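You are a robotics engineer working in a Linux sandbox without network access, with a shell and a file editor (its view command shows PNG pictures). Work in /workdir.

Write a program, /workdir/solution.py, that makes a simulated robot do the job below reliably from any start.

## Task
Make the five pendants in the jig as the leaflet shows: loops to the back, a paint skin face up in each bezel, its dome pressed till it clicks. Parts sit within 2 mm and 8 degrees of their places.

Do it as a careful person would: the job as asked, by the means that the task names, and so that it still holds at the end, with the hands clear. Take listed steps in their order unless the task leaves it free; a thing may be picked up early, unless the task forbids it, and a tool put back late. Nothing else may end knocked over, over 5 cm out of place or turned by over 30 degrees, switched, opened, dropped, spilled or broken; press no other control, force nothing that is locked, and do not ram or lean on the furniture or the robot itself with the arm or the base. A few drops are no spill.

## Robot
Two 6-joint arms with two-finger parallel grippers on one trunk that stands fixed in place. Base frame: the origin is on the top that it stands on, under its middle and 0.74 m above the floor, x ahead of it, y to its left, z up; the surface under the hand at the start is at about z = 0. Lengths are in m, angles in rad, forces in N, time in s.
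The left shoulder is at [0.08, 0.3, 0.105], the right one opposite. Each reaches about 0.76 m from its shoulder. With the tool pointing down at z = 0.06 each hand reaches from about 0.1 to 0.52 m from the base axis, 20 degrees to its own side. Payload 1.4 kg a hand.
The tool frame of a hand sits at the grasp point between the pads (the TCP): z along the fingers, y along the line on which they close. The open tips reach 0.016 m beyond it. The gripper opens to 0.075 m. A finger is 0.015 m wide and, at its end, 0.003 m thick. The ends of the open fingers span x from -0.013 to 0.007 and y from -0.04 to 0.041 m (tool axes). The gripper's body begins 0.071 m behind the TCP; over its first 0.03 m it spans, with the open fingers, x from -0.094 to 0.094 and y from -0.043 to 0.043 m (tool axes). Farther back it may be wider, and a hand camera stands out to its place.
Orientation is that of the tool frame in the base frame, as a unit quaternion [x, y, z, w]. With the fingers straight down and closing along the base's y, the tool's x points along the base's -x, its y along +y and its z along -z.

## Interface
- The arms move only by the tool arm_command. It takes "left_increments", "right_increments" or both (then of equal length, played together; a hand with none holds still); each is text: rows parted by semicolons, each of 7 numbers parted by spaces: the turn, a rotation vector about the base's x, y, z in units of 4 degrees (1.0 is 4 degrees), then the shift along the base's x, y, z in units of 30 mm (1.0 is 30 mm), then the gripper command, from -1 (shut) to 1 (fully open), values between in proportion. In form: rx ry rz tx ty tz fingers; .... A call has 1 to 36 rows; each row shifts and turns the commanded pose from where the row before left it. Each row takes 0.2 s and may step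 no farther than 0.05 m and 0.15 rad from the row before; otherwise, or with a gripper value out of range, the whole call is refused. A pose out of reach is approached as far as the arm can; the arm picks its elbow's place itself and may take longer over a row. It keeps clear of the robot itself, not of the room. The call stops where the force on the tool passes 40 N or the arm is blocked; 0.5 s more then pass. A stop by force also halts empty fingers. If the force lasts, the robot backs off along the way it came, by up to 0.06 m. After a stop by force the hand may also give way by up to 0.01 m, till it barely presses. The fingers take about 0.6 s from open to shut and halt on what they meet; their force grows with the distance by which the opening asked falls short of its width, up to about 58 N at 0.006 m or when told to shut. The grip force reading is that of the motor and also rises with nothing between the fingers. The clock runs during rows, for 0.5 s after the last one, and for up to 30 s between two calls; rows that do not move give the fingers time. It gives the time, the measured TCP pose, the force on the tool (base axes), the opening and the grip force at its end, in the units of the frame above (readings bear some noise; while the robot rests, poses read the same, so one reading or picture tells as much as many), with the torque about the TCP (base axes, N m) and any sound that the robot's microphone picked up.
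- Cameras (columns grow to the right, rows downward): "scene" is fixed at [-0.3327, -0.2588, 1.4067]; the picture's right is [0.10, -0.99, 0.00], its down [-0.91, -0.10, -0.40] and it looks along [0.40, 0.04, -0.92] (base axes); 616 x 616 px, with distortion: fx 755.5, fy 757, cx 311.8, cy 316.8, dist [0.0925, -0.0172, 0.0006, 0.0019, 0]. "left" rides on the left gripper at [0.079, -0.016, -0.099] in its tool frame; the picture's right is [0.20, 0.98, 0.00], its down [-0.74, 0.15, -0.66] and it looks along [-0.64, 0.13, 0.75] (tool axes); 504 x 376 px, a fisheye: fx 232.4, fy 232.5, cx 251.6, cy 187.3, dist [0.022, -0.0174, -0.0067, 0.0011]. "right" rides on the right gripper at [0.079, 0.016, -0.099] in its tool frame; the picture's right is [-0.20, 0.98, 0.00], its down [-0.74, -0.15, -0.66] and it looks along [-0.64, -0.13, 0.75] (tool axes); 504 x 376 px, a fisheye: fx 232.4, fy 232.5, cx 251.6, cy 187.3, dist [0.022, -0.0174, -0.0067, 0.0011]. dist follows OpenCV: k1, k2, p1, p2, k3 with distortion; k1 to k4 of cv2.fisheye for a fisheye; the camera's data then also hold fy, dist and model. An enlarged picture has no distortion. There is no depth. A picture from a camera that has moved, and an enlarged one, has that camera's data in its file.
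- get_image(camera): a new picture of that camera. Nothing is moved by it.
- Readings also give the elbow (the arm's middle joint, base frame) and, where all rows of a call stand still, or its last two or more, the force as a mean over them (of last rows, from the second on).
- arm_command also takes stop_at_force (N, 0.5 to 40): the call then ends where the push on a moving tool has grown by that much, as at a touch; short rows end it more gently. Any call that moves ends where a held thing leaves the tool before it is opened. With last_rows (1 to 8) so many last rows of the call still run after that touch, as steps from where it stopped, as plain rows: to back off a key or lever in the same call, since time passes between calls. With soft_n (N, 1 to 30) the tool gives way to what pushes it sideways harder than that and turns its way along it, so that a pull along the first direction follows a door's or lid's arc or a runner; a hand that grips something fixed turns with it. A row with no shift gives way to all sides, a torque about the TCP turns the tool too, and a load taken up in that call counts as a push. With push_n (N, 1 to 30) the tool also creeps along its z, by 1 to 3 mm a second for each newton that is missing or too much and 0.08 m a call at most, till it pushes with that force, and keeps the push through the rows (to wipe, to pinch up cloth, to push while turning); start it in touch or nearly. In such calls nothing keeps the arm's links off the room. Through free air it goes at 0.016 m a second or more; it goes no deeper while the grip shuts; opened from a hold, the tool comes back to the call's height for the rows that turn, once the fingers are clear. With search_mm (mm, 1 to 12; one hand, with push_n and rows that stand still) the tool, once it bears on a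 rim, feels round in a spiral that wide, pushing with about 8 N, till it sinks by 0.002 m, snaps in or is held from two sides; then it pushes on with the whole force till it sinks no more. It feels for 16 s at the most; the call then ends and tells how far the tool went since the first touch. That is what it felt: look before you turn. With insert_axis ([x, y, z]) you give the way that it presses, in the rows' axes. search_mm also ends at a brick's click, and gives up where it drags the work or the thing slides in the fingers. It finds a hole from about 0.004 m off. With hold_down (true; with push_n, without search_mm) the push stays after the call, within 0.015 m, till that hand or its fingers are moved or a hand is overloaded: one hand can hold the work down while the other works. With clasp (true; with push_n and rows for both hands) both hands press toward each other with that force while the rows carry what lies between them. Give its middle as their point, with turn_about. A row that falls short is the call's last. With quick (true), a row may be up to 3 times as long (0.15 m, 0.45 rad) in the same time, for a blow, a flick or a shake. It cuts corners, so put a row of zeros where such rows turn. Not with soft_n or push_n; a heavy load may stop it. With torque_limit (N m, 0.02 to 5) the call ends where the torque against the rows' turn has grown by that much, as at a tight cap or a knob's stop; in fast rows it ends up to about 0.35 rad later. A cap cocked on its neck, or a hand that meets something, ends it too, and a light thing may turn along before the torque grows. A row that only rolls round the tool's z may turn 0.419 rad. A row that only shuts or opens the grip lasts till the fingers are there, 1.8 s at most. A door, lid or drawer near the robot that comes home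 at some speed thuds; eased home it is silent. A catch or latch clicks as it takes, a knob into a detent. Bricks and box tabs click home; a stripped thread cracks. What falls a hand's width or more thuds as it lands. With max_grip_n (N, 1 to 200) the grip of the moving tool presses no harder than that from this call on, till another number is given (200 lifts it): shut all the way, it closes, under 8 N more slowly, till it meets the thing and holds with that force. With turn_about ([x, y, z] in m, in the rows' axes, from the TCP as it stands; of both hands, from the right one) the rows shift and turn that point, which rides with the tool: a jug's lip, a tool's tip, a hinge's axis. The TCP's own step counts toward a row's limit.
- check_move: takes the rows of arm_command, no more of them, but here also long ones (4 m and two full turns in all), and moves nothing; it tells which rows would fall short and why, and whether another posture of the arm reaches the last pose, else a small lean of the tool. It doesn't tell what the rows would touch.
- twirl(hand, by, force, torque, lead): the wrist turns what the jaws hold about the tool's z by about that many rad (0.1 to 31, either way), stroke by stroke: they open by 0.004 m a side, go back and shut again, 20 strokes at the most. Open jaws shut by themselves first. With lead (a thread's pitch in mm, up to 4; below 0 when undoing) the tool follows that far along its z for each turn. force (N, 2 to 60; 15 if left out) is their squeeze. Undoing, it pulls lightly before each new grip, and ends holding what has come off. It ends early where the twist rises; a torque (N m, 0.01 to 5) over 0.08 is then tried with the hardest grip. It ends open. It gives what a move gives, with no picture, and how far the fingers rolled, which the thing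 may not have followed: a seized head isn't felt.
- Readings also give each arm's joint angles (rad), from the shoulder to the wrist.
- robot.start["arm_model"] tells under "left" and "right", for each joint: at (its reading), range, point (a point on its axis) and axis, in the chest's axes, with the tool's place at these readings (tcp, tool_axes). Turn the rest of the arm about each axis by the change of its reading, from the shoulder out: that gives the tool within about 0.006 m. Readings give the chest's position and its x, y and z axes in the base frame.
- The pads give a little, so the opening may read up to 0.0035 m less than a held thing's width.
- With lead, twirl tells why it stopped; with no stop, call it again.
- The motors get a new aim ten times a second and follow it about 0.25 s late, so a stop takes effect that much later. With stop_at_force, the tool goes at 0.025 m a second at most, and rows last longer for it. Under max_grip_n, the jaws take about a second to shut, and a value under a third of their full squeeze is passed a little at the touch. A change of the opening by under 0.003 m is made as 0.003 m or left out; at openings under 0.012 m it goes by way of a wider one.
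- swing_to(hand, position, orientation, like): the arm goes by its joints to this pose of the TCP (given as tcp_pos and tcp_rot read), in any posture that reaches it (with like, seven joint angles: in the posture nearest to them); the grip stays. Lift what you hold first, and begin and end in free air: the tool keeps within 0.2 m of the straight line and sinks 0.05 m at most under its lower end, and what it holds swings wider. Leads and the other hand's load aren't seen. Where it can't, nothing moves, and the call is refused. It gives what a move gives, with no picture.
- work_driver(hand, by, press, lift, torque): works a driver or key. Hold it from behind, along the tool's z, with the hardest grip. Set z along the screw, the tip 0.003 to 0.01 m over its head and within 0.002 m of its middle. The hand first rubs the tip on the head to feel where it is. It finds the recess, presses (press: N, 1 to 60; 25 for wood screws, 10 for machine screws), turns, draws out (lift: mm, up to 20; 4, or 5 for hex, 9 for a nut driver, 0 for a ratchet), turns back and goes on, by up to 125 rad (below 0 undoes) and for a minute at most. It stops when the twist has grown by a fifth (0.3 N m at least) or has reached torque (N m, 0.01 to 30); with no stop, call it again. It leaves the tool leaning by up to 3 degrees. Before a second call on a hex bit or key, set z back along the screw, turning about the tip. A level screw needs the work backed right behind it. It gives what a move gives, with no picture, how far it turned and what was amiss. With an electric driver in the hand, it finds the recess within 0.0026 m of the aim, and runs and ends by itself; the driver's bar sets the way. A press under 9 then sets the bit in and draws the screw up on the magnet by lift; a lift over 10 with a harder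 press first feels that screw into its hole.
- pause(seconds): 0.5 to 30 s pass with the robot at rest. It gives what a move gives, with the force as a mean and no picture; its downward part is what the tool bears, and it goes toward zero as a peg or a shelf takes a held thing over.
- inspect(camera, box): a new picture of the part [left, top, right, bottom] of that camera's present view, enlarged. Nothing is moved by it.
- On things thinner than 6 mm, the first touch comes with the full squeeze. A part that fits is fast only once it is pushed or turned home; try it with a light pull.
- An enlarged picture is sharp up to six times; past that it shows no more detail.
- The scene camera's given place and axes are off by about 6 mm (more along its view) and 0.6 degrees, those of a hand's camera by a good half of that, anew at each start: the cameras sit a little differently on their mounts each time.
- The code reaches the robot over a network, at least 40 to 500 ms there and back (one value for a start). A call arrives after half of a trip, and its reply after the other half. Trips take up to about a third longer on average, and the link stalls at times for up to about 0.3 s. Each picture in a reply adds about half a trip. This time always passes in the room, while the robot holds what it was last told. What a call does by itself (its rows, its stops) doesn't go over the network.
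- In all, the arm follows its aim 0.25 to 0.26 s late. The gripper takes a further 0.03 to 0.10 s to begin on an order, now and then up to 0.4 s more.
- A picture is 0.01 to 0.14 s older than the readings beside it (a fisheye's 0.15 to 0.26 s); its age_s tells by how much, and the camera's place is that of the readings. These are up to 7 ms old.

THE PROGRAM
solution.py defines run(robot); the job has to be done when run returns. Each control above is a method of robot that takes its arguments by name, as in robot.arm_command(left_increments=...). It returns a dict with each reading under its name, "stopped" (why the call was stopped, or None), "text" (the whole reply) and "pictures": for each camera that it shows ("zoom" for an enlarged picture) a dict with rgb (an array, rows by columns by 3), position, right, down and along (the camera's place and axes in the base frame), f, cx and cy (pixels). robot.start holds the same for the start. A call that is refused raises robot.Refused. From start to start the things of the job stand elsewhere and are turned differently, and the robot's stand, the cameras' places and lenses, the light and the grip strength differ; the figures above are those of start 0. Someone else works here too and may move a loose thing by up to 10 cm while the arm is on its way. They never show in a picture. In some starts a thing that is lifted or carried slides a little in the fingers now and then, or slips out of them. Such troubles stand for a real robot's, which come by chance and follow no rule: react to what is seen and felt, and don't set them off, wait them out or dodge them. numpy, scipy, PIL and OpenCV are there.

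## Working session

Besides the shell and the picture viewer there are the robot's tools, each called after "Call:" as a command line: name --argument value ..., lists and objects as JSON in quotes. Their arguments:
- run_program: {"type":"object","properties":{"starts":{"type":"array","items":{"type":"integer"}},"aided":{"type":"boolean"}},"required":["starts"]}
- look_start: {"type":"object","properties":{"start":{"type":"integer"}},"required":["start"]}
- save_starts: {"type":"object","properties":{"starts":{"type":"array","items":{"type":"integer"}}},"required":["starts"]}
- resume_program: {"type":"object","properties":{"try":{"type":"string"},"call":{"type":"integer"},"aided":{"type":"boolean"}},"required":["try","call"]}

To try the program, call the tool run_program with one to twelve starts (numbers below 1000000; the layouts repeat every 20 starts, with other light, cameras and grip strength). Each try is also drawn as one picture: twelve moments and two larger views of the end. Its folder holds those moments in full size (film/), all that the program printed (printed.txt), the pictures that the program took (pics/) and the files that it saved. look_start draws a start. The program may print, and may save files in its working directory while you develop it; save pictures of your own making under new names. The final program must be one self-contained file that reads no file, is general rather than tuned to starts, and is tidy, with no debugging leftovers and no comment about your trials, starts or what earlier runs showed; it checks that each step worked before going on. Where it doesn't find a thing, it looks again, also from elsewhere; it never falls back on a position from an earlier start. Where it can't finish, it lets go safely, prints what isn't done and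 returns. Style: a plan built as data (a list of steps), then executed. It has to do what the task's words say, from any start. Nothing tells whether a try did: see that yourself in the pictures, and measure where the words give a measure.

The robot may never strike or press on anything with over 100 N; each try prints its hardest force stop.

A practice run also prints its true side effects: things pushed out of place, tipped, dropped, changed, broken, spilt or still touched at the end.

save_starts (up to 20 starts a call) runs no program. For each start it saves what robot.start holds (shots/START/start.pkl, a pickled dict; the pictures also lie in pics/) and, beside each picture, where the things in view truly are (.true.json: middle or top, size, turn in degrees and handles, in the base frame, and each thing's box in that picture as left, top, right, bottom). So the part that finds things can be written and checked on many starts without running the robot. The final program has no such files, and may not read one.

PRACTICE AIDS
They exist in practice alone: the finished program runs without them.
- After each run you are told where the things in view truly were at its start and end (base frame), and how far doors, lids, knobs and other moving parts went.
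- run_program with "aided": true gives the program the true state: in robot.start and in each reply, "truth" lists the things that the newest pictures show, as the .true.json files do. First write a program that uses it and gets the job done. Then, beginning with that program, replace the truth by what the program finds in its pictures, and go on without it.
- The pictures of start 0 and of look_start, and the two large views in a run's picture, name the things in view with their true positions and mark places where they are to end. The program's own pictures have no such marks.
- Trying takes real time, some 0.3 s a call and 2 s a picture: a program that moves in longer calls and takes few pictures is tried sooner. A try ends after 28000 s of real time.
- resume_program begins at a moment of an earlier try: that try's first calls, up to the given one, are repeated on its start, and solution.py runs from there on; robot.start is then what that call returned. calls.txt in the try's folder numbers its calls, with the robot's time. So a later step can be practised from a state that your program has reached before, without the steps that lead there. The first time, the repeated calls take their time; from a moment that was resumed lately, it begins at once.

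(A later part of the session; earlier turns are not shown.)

View /workdir/dev/a.png

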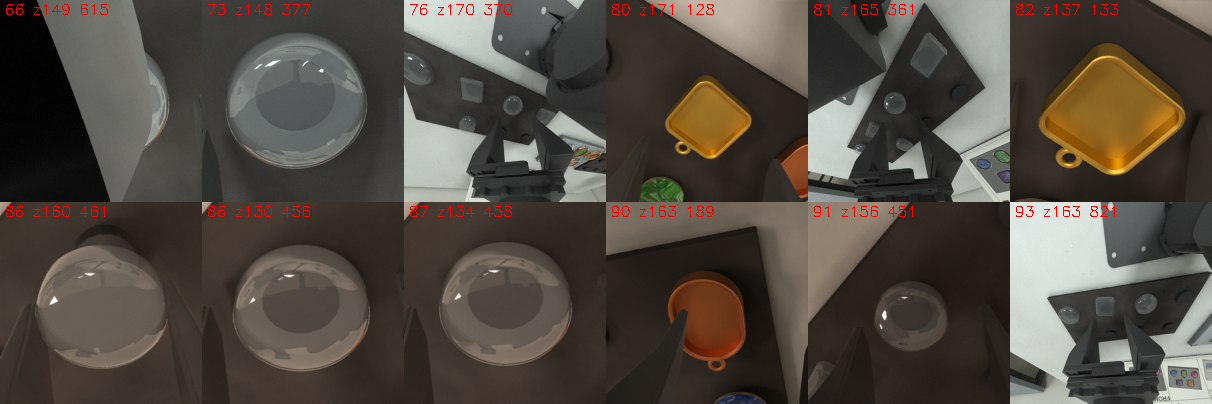

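```bash
cd /workdir; ls; wc -l src/*.py; cat src/a_head.py src/b_kit.py
```

```text
dev
keep
pics
runs
shots
solution.py
src
start0
   92 src/a_head.py
  204 src/b_kit.py
  173 src/c_vision.py
  273 src/d_arm.py
  398 src/e_bench.py
  538 src/f_work.py
   63 src/g_plan.py
 1741 total
"""Makes five paint skin pendants in the jig: bezels first, then skins, then domes.

The scene camera finds the jig, the boards and the parts.  Everything finer is
measured by fitting the kit's outlines to enlarged pictures of the hand's camera.
Lengths are in metres and angles in radians; poses are 4 x 4 matrices.
"""
import re
from collections import Counter, deque, namedtuple
from dataclasses import dataclass, field
from functools import cache, partial
from itertools import product

import cv2
import numpy as np
from scipy.ndimage import gaussian_filter1d
from scipy.spatial.transform import Rotation

MM = 0.001
DEG = np.pi / 180
inv = np.linalg.inv


# ------------------------------------------------------------------ poses

def pose(x=0.0, y=0.0, z=0.0, yaw=0.0):
    """A level pose."""
    return twist([0, 0, yaw, x, y, z])


def twist(six):
    """The pose given by a rotation vector and a shift."""
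    result = np.eye(4)
    result[:3, :3] = cv2.Rodrigues(np.array(six[:3], float))[0]
    result[:3, 3] = six[3:]
    return result


def untwist(matrix):
    return np.r_[Rotation.from_matrix(matrix[:3, :3]).as_rotvec(), matrix[:3, 3]]


def frame(axes, origin):
    """The pose with these (nearly square) x, y and z axes."""
    result = np.eye(4)
    left, _, right = np.linalg.svd(np.array(axes, float).T)
    result[:3, :3] = left @ right
    result[:3, 3] = origin
    return result


def apply(matrix, points):
    return np.asarray(points, float) @ matrix[:3, :3].T + matrix[:3, 3]


def yaw_of(matrix):
    return np.arctan2(matrix[1, 0] - matrix[0, 1], matrix[0, 0] + matrix[1, 1])


def tilt_of(matrix):
    return np.arccos(np.clip(matrix[2, 2], -1, 1))


def levelled(matrix, z=None):
    return pose(*matrix[:2, 3], matrix[2, 3] if z is None else z, yaw_of(matrix))


def raised(matrix, height):
    return pose(z=height) @ matrix


def apart(one, other):
    """The level distance between two poses."""
    return np.linalg.norm(one[:2, 3] - other[:2, 3])


def turn_between(one, other):
    return np.linalg.norm(untwist(inv(one) @ other)[:3])


def wrap(angle, period=2 * np.pi):
    return (angle + period / 2) % period - period / 2


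def unit(vectors):
    return vectors / (np.linalg.norm(vectors, axis=-1, keepdims=True) + 1e-12)


def spread(tilt=0.0, yaw=0.0, xy=0.0, z=0.0):
    """How far a pose may be off, in its own axes (degrees and millimetres)."""
    return np.array([tilt * DEG, tilt * DEG, yaw * DEG, xy * MM, xy * MM, z * MM]) + 1e-6



# ------------------------------------------------------------------ the kit

@dataclass(frozen=True)
class Shape:
    """A rounded rectangle: half the sides of its core and the radius round that, in mm."""
    name: str
    core: tuple
    radius: float
    period: float       # the least turn after which it looks the same, 0 for any

    def outline(self, step=1.2):
        """Points of the core's edge, and the way outward from each."""
        points, normals = [], []
        count = max(4, int(np.pi / 2 * self.radius / step))
        for quarter, corner in enumerate(((1, 1), (-1, 1), (-1, -1), (1, -1))):
            corner = np.multiply(corner, self.core)
            angles = (quarter + (np.arange(count) + 0.5) / count) * np.pi / 2
            points += [corner] * count
            normals += list(np.c_[np.cos(angles), np.sin(angles)])
            outward = np.array([np.cos((quarter + 1) * np.pi / 2), np.sin((quarter + 1) * np.pi / 2)])
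            length = 2 * self.core[quarter % 2]
            pieces = int(length / step)
            for piece in range(pieces):
                points.append(corner + np.array([-outward[1], outward[0]]) * length * (piece + 0.5) / pieces)
                normals.append(outward)
        return np.array(points, float), np.array(normals)

    def width(self, turn=0.0):
        """The width between fingers that are turned so far against it, in metres."""
        return 2 * MM * (self.radius + np.abs([np.cos(turn), np.sin(turn)]) @ self.core)


ROUND = Shape("round", (0, 0), 18.0, 0.0)
OVAL = Shape("oval", (0, 6), 15.0, np.pi)
SQUARE = Shape("square", (12, 12), 4.5, np.pi / 2)


class Contour:
    """The silhouette of level rings round a shape, each given as (growth, height) in mm.

    sign is 1 where it is brighter outside, -1 where darker and 0 where that varies;
    facing is 1 for only the stretch toward the eye.  With toward, only the stretch is
    kept that faces that way by more than the cosine cone.
    """

    def __init__(self, shape, rings, sign=0, facing=0, at=(0, 0), step=1.2, toward=None, cone=-0.5):
        core, normals = shape.outline(step)
        if toward is not None:
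            kept = normals @ unit(np.array(toward, float)) > cone
            core, normals = core[kept], normals[kept]
        self.outward = np.c_[normals, np.zeros(len(core))]
        self.rings = MM * np.array([np.c_[at + core + (shape.radius + growth) * normals,
                                          np.full(len(core), height)] for growth, height in rings])
        self.sign, self.facing = sign, facing

    def edges(self, eye):
        rays = self.rings - eye
        slopes = (rays * self.outward).sum(2) / np.maximum(-rays[..., 2], 1e-3)
        kept = np.flatnonzero(self.facing * (slopes[0] + 0.15) <= 0)
        outward = self.outward[kept]
        return (self.rings[slopes.argmax(0)[kept], kept], outward[:, [1, 0, 2]] * [-1, 1, 0],
                outward, np.full(len(kept), self.sign))


class Strokes:
    """Straight edges, each given as (start, end, outward, sign, number of points) in mm."""

    def __init__(self, strokes):
        rows = [(MM * (np.add(start, np.subtract(end, start) * share)), unit(np.subtract(end, start)),
                 outward, sign)
                for start, end, outward, sign, count in strokes
                for share in np.arange(1, count + 1) / (count + 1)]
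        self.columns = tuple(np.array(column, float) for column in zip(*rows))

    def edges(self, eye):
        return self.columns


class Model:
    """The edges that a thing shows, the level at which most of them lie, and their extent."""

    def __init__(self, level, radius, *lines):
        self.level, self.radius, self.lines = level * MM, radius * MM, lines

    def edges(self, eye):
        return tuple(np.concatenate(column) for column in zip(*(line.edges(eye) for line in self.lines)))


WALL = 2.45             # mm that a bezel reaches beyond its skin and dome
FLOOR = 2.0 * MM        # a bezel's floor
HEIGHTS = {"bezel": 9 * MM, "skin": 3 * MM, "dome": 12 * MM}
RIM = HEIGHTS["bezel"]
LOOP = Shape("loop", (0, 0), 4.7, 0.0)
POST = Shape("post", (0, 0), 10.0, 0.0)


@cache
def loop_model(shape):
    at = 0, shape.core[1] + shape.radius + WALL + 3.3
    return Model(7.8, at[1] + LOOP.radius, Contour(LOOP, [(0.1, 7.8)], at=at, step=0.6, toward=(0, 1)),
                 Contour(LOOP, [(-2.47, 7.7)], at=at, step=0.9))


@cache
def part_model(kind, shape):
    radius = np.hypot(*shape.core) + shape.radius
    if kind == "bezel":
        return Model(8, radius + 11, Contour(shape, [(WALL, 9)]), Contour(shape, [(WALL, 0.7)], facing=1),
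                     Contour(shape, [(0.6, 8.1)], step=2.4), *loop_model(shape).lines)
    if kind == "skin":
        return Model(3, radius, Contour(shape, [(0, 3)]), Contour(shape, [(0, 0.4)], facing=1, step=2.4))
    cap = [(shape.radius * (np.cos(angle) - 1), 7.2 + 4.8 * np.sin(angle)) for angle in np.linspace(0.1, 1.0, 10)]
    return Model(4, radius, Contour(shape, [(0, 0), (0, 7.2)] + ([(-3.5, 12)] if shape is SQUARE else cap)))


def hull(shape, growth, low, high):
    """The corners of an upright solid round a shape; growth in mm, low and high in metres."""
    rings = [(growth, low / MM), (growth, high / MM)]
    return Contour(shape, rings, step=4).rings.reshape(-1, 3)


@dataclass(frozen=True)
class Pendant:
    """One pendant of the leaflet, and its nest on the jig (mm to the right and to the back)."""
    nest: tuple
    shape: Shape
    metal: str
    paint: str


LEAFLET = (
    Pendant((-34, 28), SQUARE, "silver", "orange"),
    Pendant((34, 28), SQUARE, "gold", "purple"),
    Pendant((-64, -33.9), ROUND, "gold", "pink"),
    Pendant((0, -33.9), OVAL, "copper", "green"),
    Pendant((64, -33.9), ROUND, "silver", "blue"),
)

# The four fences of a nest: core and radius of their outer edge, its span in degrees,
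# and how far behind the nest's middle the mark for the loop lies.
FENCES = {SQUARE: ((11.93, 11.93), 11.8, (0, 90), 22.95),
          ROUND: ((0, 0), 25.15, (23.85, 66.15), 24.37),
          OVAL: ((0.48, 6.44), 21.5, (23.2, 66.9), 27.37)}
FENCE_HEIGHT, FENCE_WIDTH = 4.8 * MM, 2.72 * MM
JIG_TOP, BOARD_TOP, POST_TOP = 16 * MM, 6 * MM, 15 * MM
JIG_PLATE = Shape("jig", (94, 66), 1.0, np.pi)
BOARD_PLATE = Shape("board", (134, 69), 1.0, np.pi)
POSTS = [(x * MM, y * MM) for x in (-105, -35, 35, 105) for y in (-37, 37)]


def jig_model():
    strokes, marks = [], []
    for pendant in LEAFLET:
        core, radius, span, mark = FENCES[pendant.shape]
        angles = np.linspace(*span, 4) * DEG
        for mirror in ((1, 1, 1), (1, -1, 1), (-1, 1, 1), (-1, -1, 1)):
            middle = np.r_[pendant.nest + np.multiply(core, mirror[:2]), FENCE_HEIGHT / MM]
            rays = np.c_[np.cos(angles), np.sin(angles), 0 * angles] * mirror
            outer, inner = middle + radius * rays, middle + (radius - FENCE_WIDTH / MM) * rays
            strokes += [(outer[k], outer[k + 1], rays[k] + rays[k + 1], -1, 3) for k in range(3)]
            strokes += [(inner[k], inner[k + 1], -rays[k] - rays[k + 1], -1, 2) for k in range(3)]
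            strokes += [(outer[end], inner[end], rays[end] - rays[beside], -1, 2)
                        for end, beside in ((0, 1), (3, 2))]
        at = np.add(pendant.nest, (0, mark))
        marks += [Contour(Shape("mark", (0, 0), size, 0.0), [(0, 0)], sign, at=at, step=2)
                  for size, sign in ((5.03, 1), (4.05, -1))]
    return Model(4, 105, Strokes(strokes), *marks)


JIG = jig_model()
FENCE_POINTS = JIG.lines[0].columns[0]
JIG_AND_PLATE = Model(3, 122, *JIG.lines,
                      Contour(JIG_PLATE, [(0, -JIG_TOP / MM), (0, 0)], step=3))
BOARD = Model(4, 155, Contour(BOARD_PLATE, [(0, 0), (0, BOARD_TOP / MM)], sign=1, step=4))

# The hand's frame has its origin midway between the pads' tips, x along the line on which
# they close, y away from the camera and z up the fingers.  HAND is its pose in the tool's.
HAND = frame([[0, -1, 0], [-1, 0, 0], [0, 0, -1]], [0.0015, 0, 0.0152])
FULL_OPENING = 75 * MM
TIP_HALF_WIDTH = 5.5 * MM


def finger_model(opening):
    strokes = []
    for side in (1, -1):
        def at(x, y, z):
            return side * (x + opening / 2 / MM), y, z
        strokes += [(at(0, -5.35, 0), at(0, 5.48, 0.04), (-side, 0, 0), 1, 8),
                    (at(0, 5.48, 0.04), at(0, 22.7, 20), (-side, 0, 0), 1, 8),
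                    (at(2.85, -5.81, 0.3), at(4.96, -5.69, 12), (side, 0, 0), 1, 12),
                    (at(-0.2, -5.35, 0), at(1.1, -5.35, 0), (0, -1, -1), 1, 2),
                    (at(1.2, -5.67, -0.3), at(2.4, -5.67, -0.3), (0, -1, -1), 1, 3)]
    return Model(0, 45, Strokes(strokes))


def finger_solids(opening):
    """Convex solids that together cover both fingers, in the hand's frame."""
    sections = [(-0.4, 3, -6, 5.5), (14, 5.5, -6, 17.6), (30, 12, -7, 27), (80, 30, -12, 30)]
    return [MM * np.array([(side * (opening / 2 / MM + x), y, z)
                           for z, thick, near, far in sections[k:k + 2]
                           for x in (0, thick) for y in (near, far)])
            for side in (1, -1) for k in range(len(sections) - 1)]
```

```bash
cd /workdir; cat src/c_vision.py
```

```text
# ------------------------------------------------------------------ vision

Fit = namedtuple("Fit", "pose support count")


class Picture:
    """An enlarged (distortion-free) picture, and the camera's pose when it was taken."""

    def __init__(self, data):
        self.rgb = np.ascontiguousarray(data["rgb"], np.float32)
        self.tone = 16 * np.sqrt(self.rgb)
        self.f = float(data["f"])
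        self.centre = np.array([data["cx"], data["cy"]], float)
        self.camera = frame([data["right"], data["down"], data["along"]], data["position"])
        self.hidden = np.zeros(self.rgb.shape[:2], np.uint8)
        grain = gaussian_filter1d(cv2.blur(self.tone, (1, 5)), 0.7, axis=1, order=1)
        self.faint = max(1.0, 3 * np.median(np.sqrt((grain ** 2).mean(2))))     # the least edge that counts

    def project(self, points):
        seen = apply(inv(self.camera), points)
        return self.f * seen[..., :2] / np.maximum(seen[..., 2:], 0.01) + self.centre

    def onto_level(self, pixels, z):
        """Where the rays through these pixels meet the level z."""
        rays = np.c_[(pixels - self.centre) / self.f, np.ones(len(pixels))] @ self.camera[:3, :3].T
        eye = self.camera[:3, 3]
        return eye + rays * ((z - eye[2]) / np.minimum(rays[:, 2:], -0.05))

    def pixel_size(self, point):
        return max(apply(inv(self.camera), point)[2], 0.02) / self.f

    def hide(self, points, margin=3):
        """Leaves what lies behind this convex solid out of later fits."""
        pixels = np.clip(self.project(points), -4000, 4000)
        hull = cv2.convexHull(pixels.round().astype(np.int32))
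        cv2.fillConvexPoly(self.hidden, hull, 1)
        cv2.polylines(self.hidden, [hull], True, 1, 2 * margin)

    def shows(self, pixels, border=4):
        height, width = self.hidden.shape
        inside = ((pixels >= border) & (pixels < [width - border, height - border])).all(-1)
        at = np.where(inside[..., None], pixels, 0).astype(int)
        return inside & (self.hidden[at[..., 1], at[..., 0]] == 0)

    def sample(self, image, pixels):
        pixels = pixels.astype(np.float32)
        return cv2.remap(image, pixels[..., 0], pixels[..., 1], cv2.INTER_LINEAR,
                         borderMode=cv2.BORDER_REPLICATE)

    def colours(self, points):
        """The colours at those of these points that show, relative to the light neutral tones."""
        pixels = self.project(points)
        pixels = pixels[self.shows(pixels)]
        if len(pixels) < 5:
            return None
        flat = self.rgb[::4, ::4].reshape(-1, 3)
        neutral = flat[np.ptp(flat, axis=1) < 0.3 * flat.max(1) + 2]
        grey = neutral.mean(1)
        white = np.median(neutral[grey >= np.percentile(grey, 80)], axis=0)
        return (self.sample(cv2.blur(self.rgb, (3, 3)), pixels[None])[0] + 1) / (white + 1)


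def edge_steps(picture, pixels, normals, signs, reach, keep=4):
    """The strongest steps of colour across each expected edge: their offsets and strengths."""
    offsets = np.arange(-np.ceil(reach) - 3, np.ceil(reach) + 3.01, 0.5)
    along = np.c_[-normals[:, 1], normals[:, 0]]
    line = pixels[:, None] + offsets[None, :, None] * normals[:, None]
    profile = np.mean([picture.sample(picture.tone, line + k * along[:, None])
                       for k in (-2, -1, 0, 1, 2)], axis=0)
    slope = 2 * gaussian_filter1d(profile, 1.4, axis=1, order=1)
    strength = np.where(signs[:, None] == 0, np.sqrt((slope ** 2).mean(2)),
                        signs[:, None] * slope.mean(2))
    before, middle, after = strength[:, 4:-6], strength[:, 5:-5], strength[:, 6:-4]
    peaks = np.where((middle >= before) & (middle > after) & (middle > 0), middle, 0)
    shift = 0.25 * (before - after) / np.minimum(before - 2 * middle + after, -1e-6)
    best = np.argsort(-peaks, axis=1)[:, :keep]
    places = offsets[5:-5] + np.clip(shift, -0.25, 0.25)
    return np.take_along_axis(places, best, 1), np.take_along_axis(peaks, best, 1)


def seen_edges(picture, model, place):
    """The model's edge points that the picture can show: points, pixels, normals and signs."""
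    points, along, outward, signs = model.edges(apply(inv(place), picture.camera[:3, 3]))
    pixels = picture.project(apply(place, points))
    tangents = unit(picture.project(apply(place, points + 1e-4 * along)) - pixels)
    normals = np.c_[-tangents[:, 1], tangents[:, 0]]
    outside = picture.project(apply(place, points + 1e-4 * outward)) - pixels
    normals *= np.where((outside * normals).sum(1) < 0, -1, 1)[:, None]
    shown = picture.shows(pixels)
    return points[shown], pixels[shown], normals[shown], signs[shown]


def fit(picture, model, guess, sigma, reach, start=None):
    """Moves a model from its guessed pose till its edges lie on those of the picture.

    sigma holds the pose near the guess, and reach bounds the search across an edge.
    """
    place = guess if start is None else start
    size = picture.pixel_size(place[:3, 3])
    finest = max(0.5, 0.08 * MM / size)
    width = max(reach / size / 2, finest)
    widths = list(np.geomspace(width, finest, 2 + int(2 * np.log(width / finest)))) + [finest]
    for width in widths:
        points, pixels, normals, signs = seen_edges(picture, model, place)
        if len(points) < 8:
            return Fit(place, 0.0, 0)
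        offsets, strengths = edge_steps(picture, pixels, normals, signs, 2.5 * width + 2)
        merit = strengths ** 2 / (strengths ** 2 + picture.faint ** 2)
        merit *= strengths / (strengths[:, :1] + 1e-6)
        noise = width * np.sqrt(max(len(points), 30) / 30)
        for _ in range(4):
            to_camera = inv(picture.camera) @ place
            seen = apply(to_camera, points)
            now = picture.f * seen[:, :2] / seen[:, 2:] + picture.centre
            misses = offsets + ((pixels - now) * normals).sum(1)[:, None]
            weights = merit * np.exp(-0.5 * (misses / width) ** 2)
            weights /= weights.sum(1, keepdims=True) + 0.15
            pull = np.c_[normals, -(normals * seen[:, :2]).sum(1) / seen[:, 2]]
            pull = (picture.f * pull / seen[:, 2:]) @ to_camera[:3, :3]
            slopes = np.c_[np.cross(points, pull), pull] / noise
            normal = slopes.T @ (slopes * weights.sum(1)[:, None]) + np.diag(sigma ** -2)
            wanted = slopes.T @ (weights * misses).sum(1) / noise
            wanted -= untwist(inv(guess) @ place) / sigma ** 2
            place = place @ twist(np.linalg.solve(normal, wanted))
    agree = (np.abs(misses) < 2.5 * finest) & (strengths > np.maximum(0.4 * strengths[:, :1], picture.faint))
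    return Fit(place, float(agree.any(1).mean()), len(points))


def match(picture, model, guess, radius, turns, cell, count=1):
    """The level poses near a guess at which the model's edges agree best with the picture's.

    The picture is flattened onto the model's level, and the directions of its edges
    are correlated with the model's.  Gives (score, pose) pairs, the best first.
    """
    z = guess[2, 3] + model.level
    half = int(np.ceil((model.radius + 0.012) / cell))
    span = half + int(np.ceil(radius / cell))
    fine = int(np.clip(round(cell / picture.pixel_size(guess[:3, 3])), 1, 3))
    steps = (np.arange((2 * span + 1) * fine) - (fine - 1) / 2) / fine - span
    xs, ys = np.meshgrid(guess[0, 3] + cell * steps, guess[1, 3] + cell * steps)
    pixels = picture.project(np.dstack([xs, ys, np.full_like(xs, z)]))
    size = (2 * span + 1,) * 2
    flat = cv2.resize(picture.sample(picture.tone, pixels), size, interpolation=cv2.INTER_AREA)
    shown = cv2.resize(picture.shows(pixels).astype(np.float32), size, interpolation=cv2.INTER_AREA)
    dx, dy = (cv2.Sobel(flat, cv2.CV_32F, *order, scale=1 / 8) for order in ((1, 0), (0, 1)))
    xx, yy, xy = (dx * dx).mean(2), (dy * dy).mean(2), (dx * dy).mean(2)
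    gain = shown / (xx + yy + picture.faint ** 2)
    fields = [cv2.GaussianBlur(part * gain, (0, 0), 0.8) for part in (xx - yy, 2 * xy)]
    best = np.full((2 * (span - half) + 1,) * 2, -1.0, np.float32)
    best_turn = np.zeros_like(best)
    for turn in turns:
        place = guess @ pose(yaw=turn)
        points, along = model.edges(apply(inv(place), picture.camera[:3, 3]))[:2]
        first, second = (picture.onto_level(picture.project(apply(place, p)), z)[:, :2]
                         for p in (points, points + 1e-4 * along))
        angles = 2 * np.arctan2(*(second - first).T[::-1]) + np.pi
        at = np.clip(((first - guess[:2, 3]) / cell).round().astype(int) + half, 0, 2 * half)
        score = 0
        for field, values in zip(fields, (np.cos(angles), np.sin(angles))):
            kernel = np.zeros((2 * half + 1,) * 2, np.float32)
            np.add.at(kernel, (at[:, 1], at[:, 0]), values / len(values))
            score = score + cv2.matchTemplate(field, kernel, cv2.TM_CCORR)
        best_turn[score > best] = turn
        best = np.maximum(best, score)
    found = []
    for _ in range(count):
        _, score, _, (column, row) = cv2.minMaxLoc(best)
        shift = cell * (np.array([column, row]) - (span - half))
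        found.append((score, pose(*shift) @ guess @ pose(yaw=best_turn[row, column])))
        cv2.circle(best, (column, row), int(0.008 / cell) + 1, -1.0, -1)
    return found
```

```bash
cd /workdir; cat src/d_arm.py
```

```text
# ------------------------------------------------------------------ cameras and arms

class Trouble(Exception):
    """A step cannot go on as it was planned."""


def enlarge(robot, camera, place, points):
    """An enlarged picture that just holds these points, by a camera that has this pose."""
    lens = robot.start["pictures"][camera]
    size = np.array(lens["rgb"].shape[1::-1])
    seen = apply(inv(place), points)
    angles = np.arctan2(np.linalg.norm(seen[:, :2], axis=1), seen[:, 2])
    radii = np.tan(np.minimum(angles, 1.2)) if camera == "scene" else angles
    pixels = [lens["cx"], lens["cy"]] + lens["f"] * radii[:, None] * unit(seen[:, :2])
    if camera != "scene":
        pixels = np.clip(pixels, [lens["cx"] - 165, 0], [lens["cx"] + 165, 290])
    side = int(np.clip(np.ptp(pixels, axis=0).max(), 84, size.min()))
    corner = np.clip((pixels.min(0) + pixels.max(0) - side) / 2, 0, size - side).astype(int)
    reply = robot.inspect(camera=camera, box=[*corner.tolist(), *(corner + side).tolist()])
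    return Picture(reply["pictures"]["zoom"])


class Arm:
    """One arm, with what has been learnt of how it differs from its readings.

    The joints stick, so a pose is reached well only by a move that ends with every joint
    running the same way as the last time.  lower() makes such a move and keeps the lag.
    """

    JOINTS = [0, 1, 3, 4, 5, 6]
    RUN_UP = np.array([0.03, 0, -0.02, 0, -0.03, 0.035])    # of the joints that a descent leaves still
    RISE = 24 * MM
    SAFE_HEIGHT = 46 * MM       # of the fingertips: above the parts, wherever they lie
    CARRY_HEIGHT = 62 * MM
    INNER_RADIUS = 0.185        # nearer to its foot, the hand may not turn freely
    LONGEST = 0.55              # no pose farther from its foot is worth trying
    GRIP_FORCE = 15

    def __init__(self, robot, side):
        self.robot, self.side = robot, side
        model = robot.start["arm_model"][side]
        chest = frame(robot.start["chest axes"], robot.start["chest position"])
        self.rest = np.array(model["at"])[self.JOINTS]
        self.limits = np.array(model["range"])[self.JOINTS]
        self.pivots = apply(chest, np.array(model["point"])[self.JOINTS])
        self.axes = unit(np.array(model["axis"])[self.JOINTS] @ chest[:3, :3].T)
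        self.rest_pose = chest @ frame(model["tool_axes"], model["tcp"]) @ HAND
        self.foot = self.pivots[0, :2]
        self.inward = -np.sign(self.foot[1])        # the sense of a bearing toward the other arm
        self.lag, self.strokes = np.zeros(6), 0
        self.slant, self.lift = np.zeros(3), 0.0
        self.fingers, self.halted = 1.0, None
        self.failed = deque(maxlen=6)       # poses on the way to which the arm fell short
        self.note(robot.start)
        self.aim = self.read
        self.mount = inv(self.read) @ Picture(robot.start["pictures"][side]).camera
        self.knows_tips = False

    def note(self, reply):
        tool = np.eye(4)
        tool[:3, :3] = Rotation.from_quat(reply[f"{self.side}_tcp_rot"]).as_matrix()
        tool[:3, 3] = reply[f"{self.side}_tcp_pos"]
        self.read = tool @ HAND
        self.opening = reply[f"{self.side}_width"]

    # Geometry

    def forward(self, joints):
        """The hand's pose at these joint angles, and how it moves with each of them."""
        chain, axes, pivots = np.eye(4), [], []
        for axis, pivot, turn in zip(self.axes, self.pivots, joints - self.rest):
            axes.append(chain[:3, :3] @ axis)
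            pivots.append(apply(chain, pivot))
            link = twist([*(axis * turn), 0, 0, 0])
            link[:3, 3] = pivot - link[:3, :3] @ pivot
            chain = chain @ link
        hand = chain @ self.rest_pose
        return hand, np.c_[axes, np.cross(axes, hand[:3, 3] - pivots)].T

    def solve(self, hand):
        """The joint angles for a pose of the hand."""
        bearing = self.bearing(hand)
        joints = np.array([bearing, 0.2, 1.8, 1.15, 1.57, wrap(bearing - yaw_of(hand) - np.pi / 2)])
        for _ in range(20):
            now, slopes = self.forward(joints)
            miss = np.r_[untwist(hand @ inv(now))[:3], (hand - now)[:3, 3]]
            step = np.linalg.solve(slopes.T @ slopes + 1e-7 * np.eye(6), slopes.T @ miss)
            joints += step / max(1, np.abs(step).max() / 0.5)
            if np.abs(step).max() < 1e-4:
                break
        return joints

    def bearing(self, place):
        return np.arctan2(*(place[:2, 3] - self.foot)[::-1])

    def radius(self, place):
        return np.linalg.norm(place[:2, 3] - self.foot)

    def station(self, bearing, radius, z):
        """The pose of a hand that points straight away from the arm's foot."""
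        return pose(*(self.foot + radius * np.array([np.cos(bearing), np.sin(bearing)])), z, bearing - np.pi / 2)

    def corrected(self, place, way=1):
        """The true pose for a pose that is read or, with way -1, the other way round."""
        result = raised(place, way * self.lift)
        slant = apply(pose(yaw=self.bearing(place)), way * self.slant)
        result[:3, :3] = twist([*slant, 0, 0, 0])[:3, :3] @ place[:3, :3]
        return result

    @property
    def hand(self):
        return self.corrected(self.read)

    place = hand

    def learn(self, seen, known):
        """Corrects the readings by a thing whose turn and height are known; gives the correction."""
        before = self.hand
        truly = known @ inv(seen) @ before
        self.slant = apply(pose(yaw=-self.bearing(self.read)), untwist(truly @ inv(self.read))[:3])
        self.lift = truly[2, 3] - self.read[2, 3]
        return self.hand @ inv(before)

    def margin(self, goal):
        """How far the joints stay from their ends at this pose; below zero where it is out of reach."""
        goal = self.corrected(goal, -1)
        joints = self.solve(goal)
        if not np.allclose(self.forward(joints)[0], goal, atol=1e-3):
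            return -1.0
        return np.minimum(joints - self.limits[:, 0], self.limits[:, 1] - joints).min()

    def spans(self, goal):
        """Whether the joints let the hand come down onto a pose, and it has not failed to get there."""
        return (self.radius(goal) < self.LONGEST
                and not any(apart(goal, other) < 20 * MM and turn_between(goal, other) < 5 * DEG
                            for other in self.failed)
                and all(self.margin(raised(goal, height * MM)) > least
                        for height, least in ((50, 0.0), (25, 0.05), (0, 0.09))))

    def clear(self, goals):
        """Whether the robot lets the hand go to the first of these poses and on through the rest."""
        goals = [self.corrected(goal, -1) for goal in goals]
        route = self.route(goals[0])
        route = route[::-(1 + len(route) // 20)][::-1]
        reply = self.robot.check_move(**self.rows([self.within_limits(place) for place in route + goals]))
        short = re.search(r"fall short: row ([\d, ]+)", reply["text"])
        return not short or max(map(int, re.findall(r"\d+", short[1]))) <= len(route)

    def route(self, end):
        """Poses that lead at carrying height to above this one, round the arm's own foot."""
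        def over(place, bearing=None, radius=None):
            bearing = self.bearing(place) if bearing is None else bearing
            radius = self.radius(place) if radius is None else radius
            result = pose(yaw=bearing - self.bearing(place)) @ place
            result[:2, 3] = self.foot + radius * np.array([np.cos(bearing), np.sin(bearing)])
            result[2, 3] = max(place[2, 3], self.CARRY_HEIGHT - self.lift)
            return result

        ends = [over(place, radius=max(self.radius(place), self.INNER_RADIUS)) for place in (self.aim, end)]
        turns = [untwist(pose(yaw=np.pi / 2 - self.bearing(place)) @ place)[:3] for place in ends]
        count = int(max(apart(*ends) / 0.03, np.linalg.norm(turns[1] - turns[0]) / 0.12)) + 2
        poses = [over(self.aim)]
        for share in np.linspace(0, 1, count):
            place = pose(*((1 - share) * ends[0] + share * ends[1])[:3, 3])
            turn = twist([*((1 - share) * turns[0] + share * turns[1]), 0, 0, 0])
            place = place @ pose(yaw=self.bearing(place) - np.pi / 2) @ turn
            poses.append(over(place, radius=max(self.radius(place), self.INNER_RADIUS)))
        return poses + [over(end)]

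    # Moves

    def rows(self, poses):
        tools = [place @ inv(HAND) for place in [self.aim, *poses]]
        rows = [[*untwist(after @ inv(before))[:3] / (4 * DEG), *(after - before)[:3, 3] / 0.03, self.fingers]
                for before, after in zip(tools, tools[1:])]
        return {f"{self.side}_increments": "; ".join(" ".join(f"{v:.5f}" for v in row) for row in rows)}

    def within_limits(self, place):
        """The pose, or the nearest one that leaves the wrist some room."""
        joints = self.solve(place)
        return self.forward(np.clip(joints, self.limits[:, 0] + 0.015, self.limits[:, 1] - 0.015))[0]

    def play(self, poses, **options):
        """Commands these poses, one row each unless they lie too far apart; gives the last reply."""
        steps = []
        poses = [self.within_limits(place) for place in poses]
        for before, after in zip([self.aim, *poses], poses):
            change = untwist(inv(before) @ after)
            count = int(max(np.linalg.norm(change[:3]) / 0.14, np.linalg.norm(change[3:]) / 0.04)) + 1
            steps += [before @ twist(change * (k + 1) / count) for k in range(count)]
        for first in range(0, len(steps), 36):
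            part = steps[first:first + 36]
            reply = self.robot.arm_command(**self.rows(part), **options)
            self.note(reply)
            self.halted = reply["stopped"] or ("out of reach" if "out of reach" in reply["text"] else None)
            self.aim = self.read if self.halted else part[-1]
            if self.halted:
                break
        return reply

    def move(self, poses):
        self.play(poses)
        if self.halted == "out of reach":
            self.failed.append(self.corrected(poses[-1]))
        if self.halted:
            raise Trouble(f"the {self.side} arm was halted: {self.halted}")

    def open_to(self, opening):
        """Sets the opening that the fingers take during the next move."""
        self.fingers = float(np.clip(2 * opening / FULL_OPENING - 1, -1, 1))

    def holds(self):
        """Whether a part keeps the shut fingers apart."""
        return self.opening > 24 * MM

    def grip(self, opening=0.0):
        """Opens or shuts the fingers where the hand stands."""
        self.open_to(opening)
        self.play([self.aim] * 2, max_grip_n=self.GRIP_FORCE)

    def rise(self, height):
        self.move([raised(self.aim, height / 2)] + [raised(self.aim, height)] * 3)

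    def travel(self, goal):
        goal = self.corrected(goal, -1)
        self.move(self.route(goal) + [goal] * 2)
        self.strokes = 0

    def lower(self, goal):
        """Comes straight down onto a pose, after a run-up above it."""
        far = apart(self.hand, goal) > 25 * MM or abs(yaw_of(inv(self.hand) @ goal)) > 20 * DEG
        end = self.forward(self.solve(self.corrected(goal, -1)) + self.lag)[0]
        top = self.solve(raised(end, max(self.RISE, self.SAFE_HEIGHT - goal[2, 3])))
        top[3] = min(top[3], self.limits[3, 1] - 0.02)
        run_up = [self.forward(top + share * self.RUN_UP)[0] for share in (1, 1, 0.75, 0.5, 0.3, 0.15, 0)]
        top = run_up[-1]
        if far:
            self.move(self.route(top))
        lead = [raised(self.aim, max(top[2, 3] - self.aim[2, 3], 0))] * 2
        self.move(lead + run_up + [raised(end, height * MM) for height in (18, 12, 8, 5, 3, 1.5, 0, 0, 0)])
        lag = np.clip(self.solve(self.aim) - self.solve(self.read), -0.04, 0.04)
        self.strokes = 1 if far else self.strokes + 1
        self.lag += (lag - self.lag) * max(1 / self.strokes, 0.5)

    def push_down(self, force):
        """Pushes straight down till the force has grown by this much; gives what was heard."""
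        reply = self.play([raised(self.aim, -4 * MM * row) for row in range(1, 33)], stop_at_force=force)
        heard = re.search(r"heard: (.*)", reply["text"])
        return heard[1] if heard else ""

    # The hand's camera

    def view(self, points):
        """An enlarged picture of these points, with the fingers marked as hiding what is behind."""
        picture = enlarge(self.robot, self.side, self.hand @ self.mount, points)
        picture.camera = self.hand @ self.mount
        for solid in finger_solids(self.opening):
            picture.hide(apply(self.hand, solid))
        return picture

    def find_tips(self):
        """Measures where the camera sits against the open fingers; it takes a light background."""
        picture = enlarge(self.robot, self.side, self.mount,
                          MM * np.array([(-48, -12, 0), (48, -12, 0), (-48, 25, 20), (48, 25, 20)]))
        picture.camera = self.mount
        model = finger_model(FULL_OPENING)
        best = max((fit(picture, model, np.eye(4), spread(0.2, 0.2, 4, 4), 4 * MM, pose(x * MM, y * MM))
                    for x in (-4, 0, 4) for y in (-5, 0, 5)), key=lambda found: found.support)
        if best.support > 0.9:
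            self.mount = inv(best.pose) @ self.mount
            self.knows_tips = True
```

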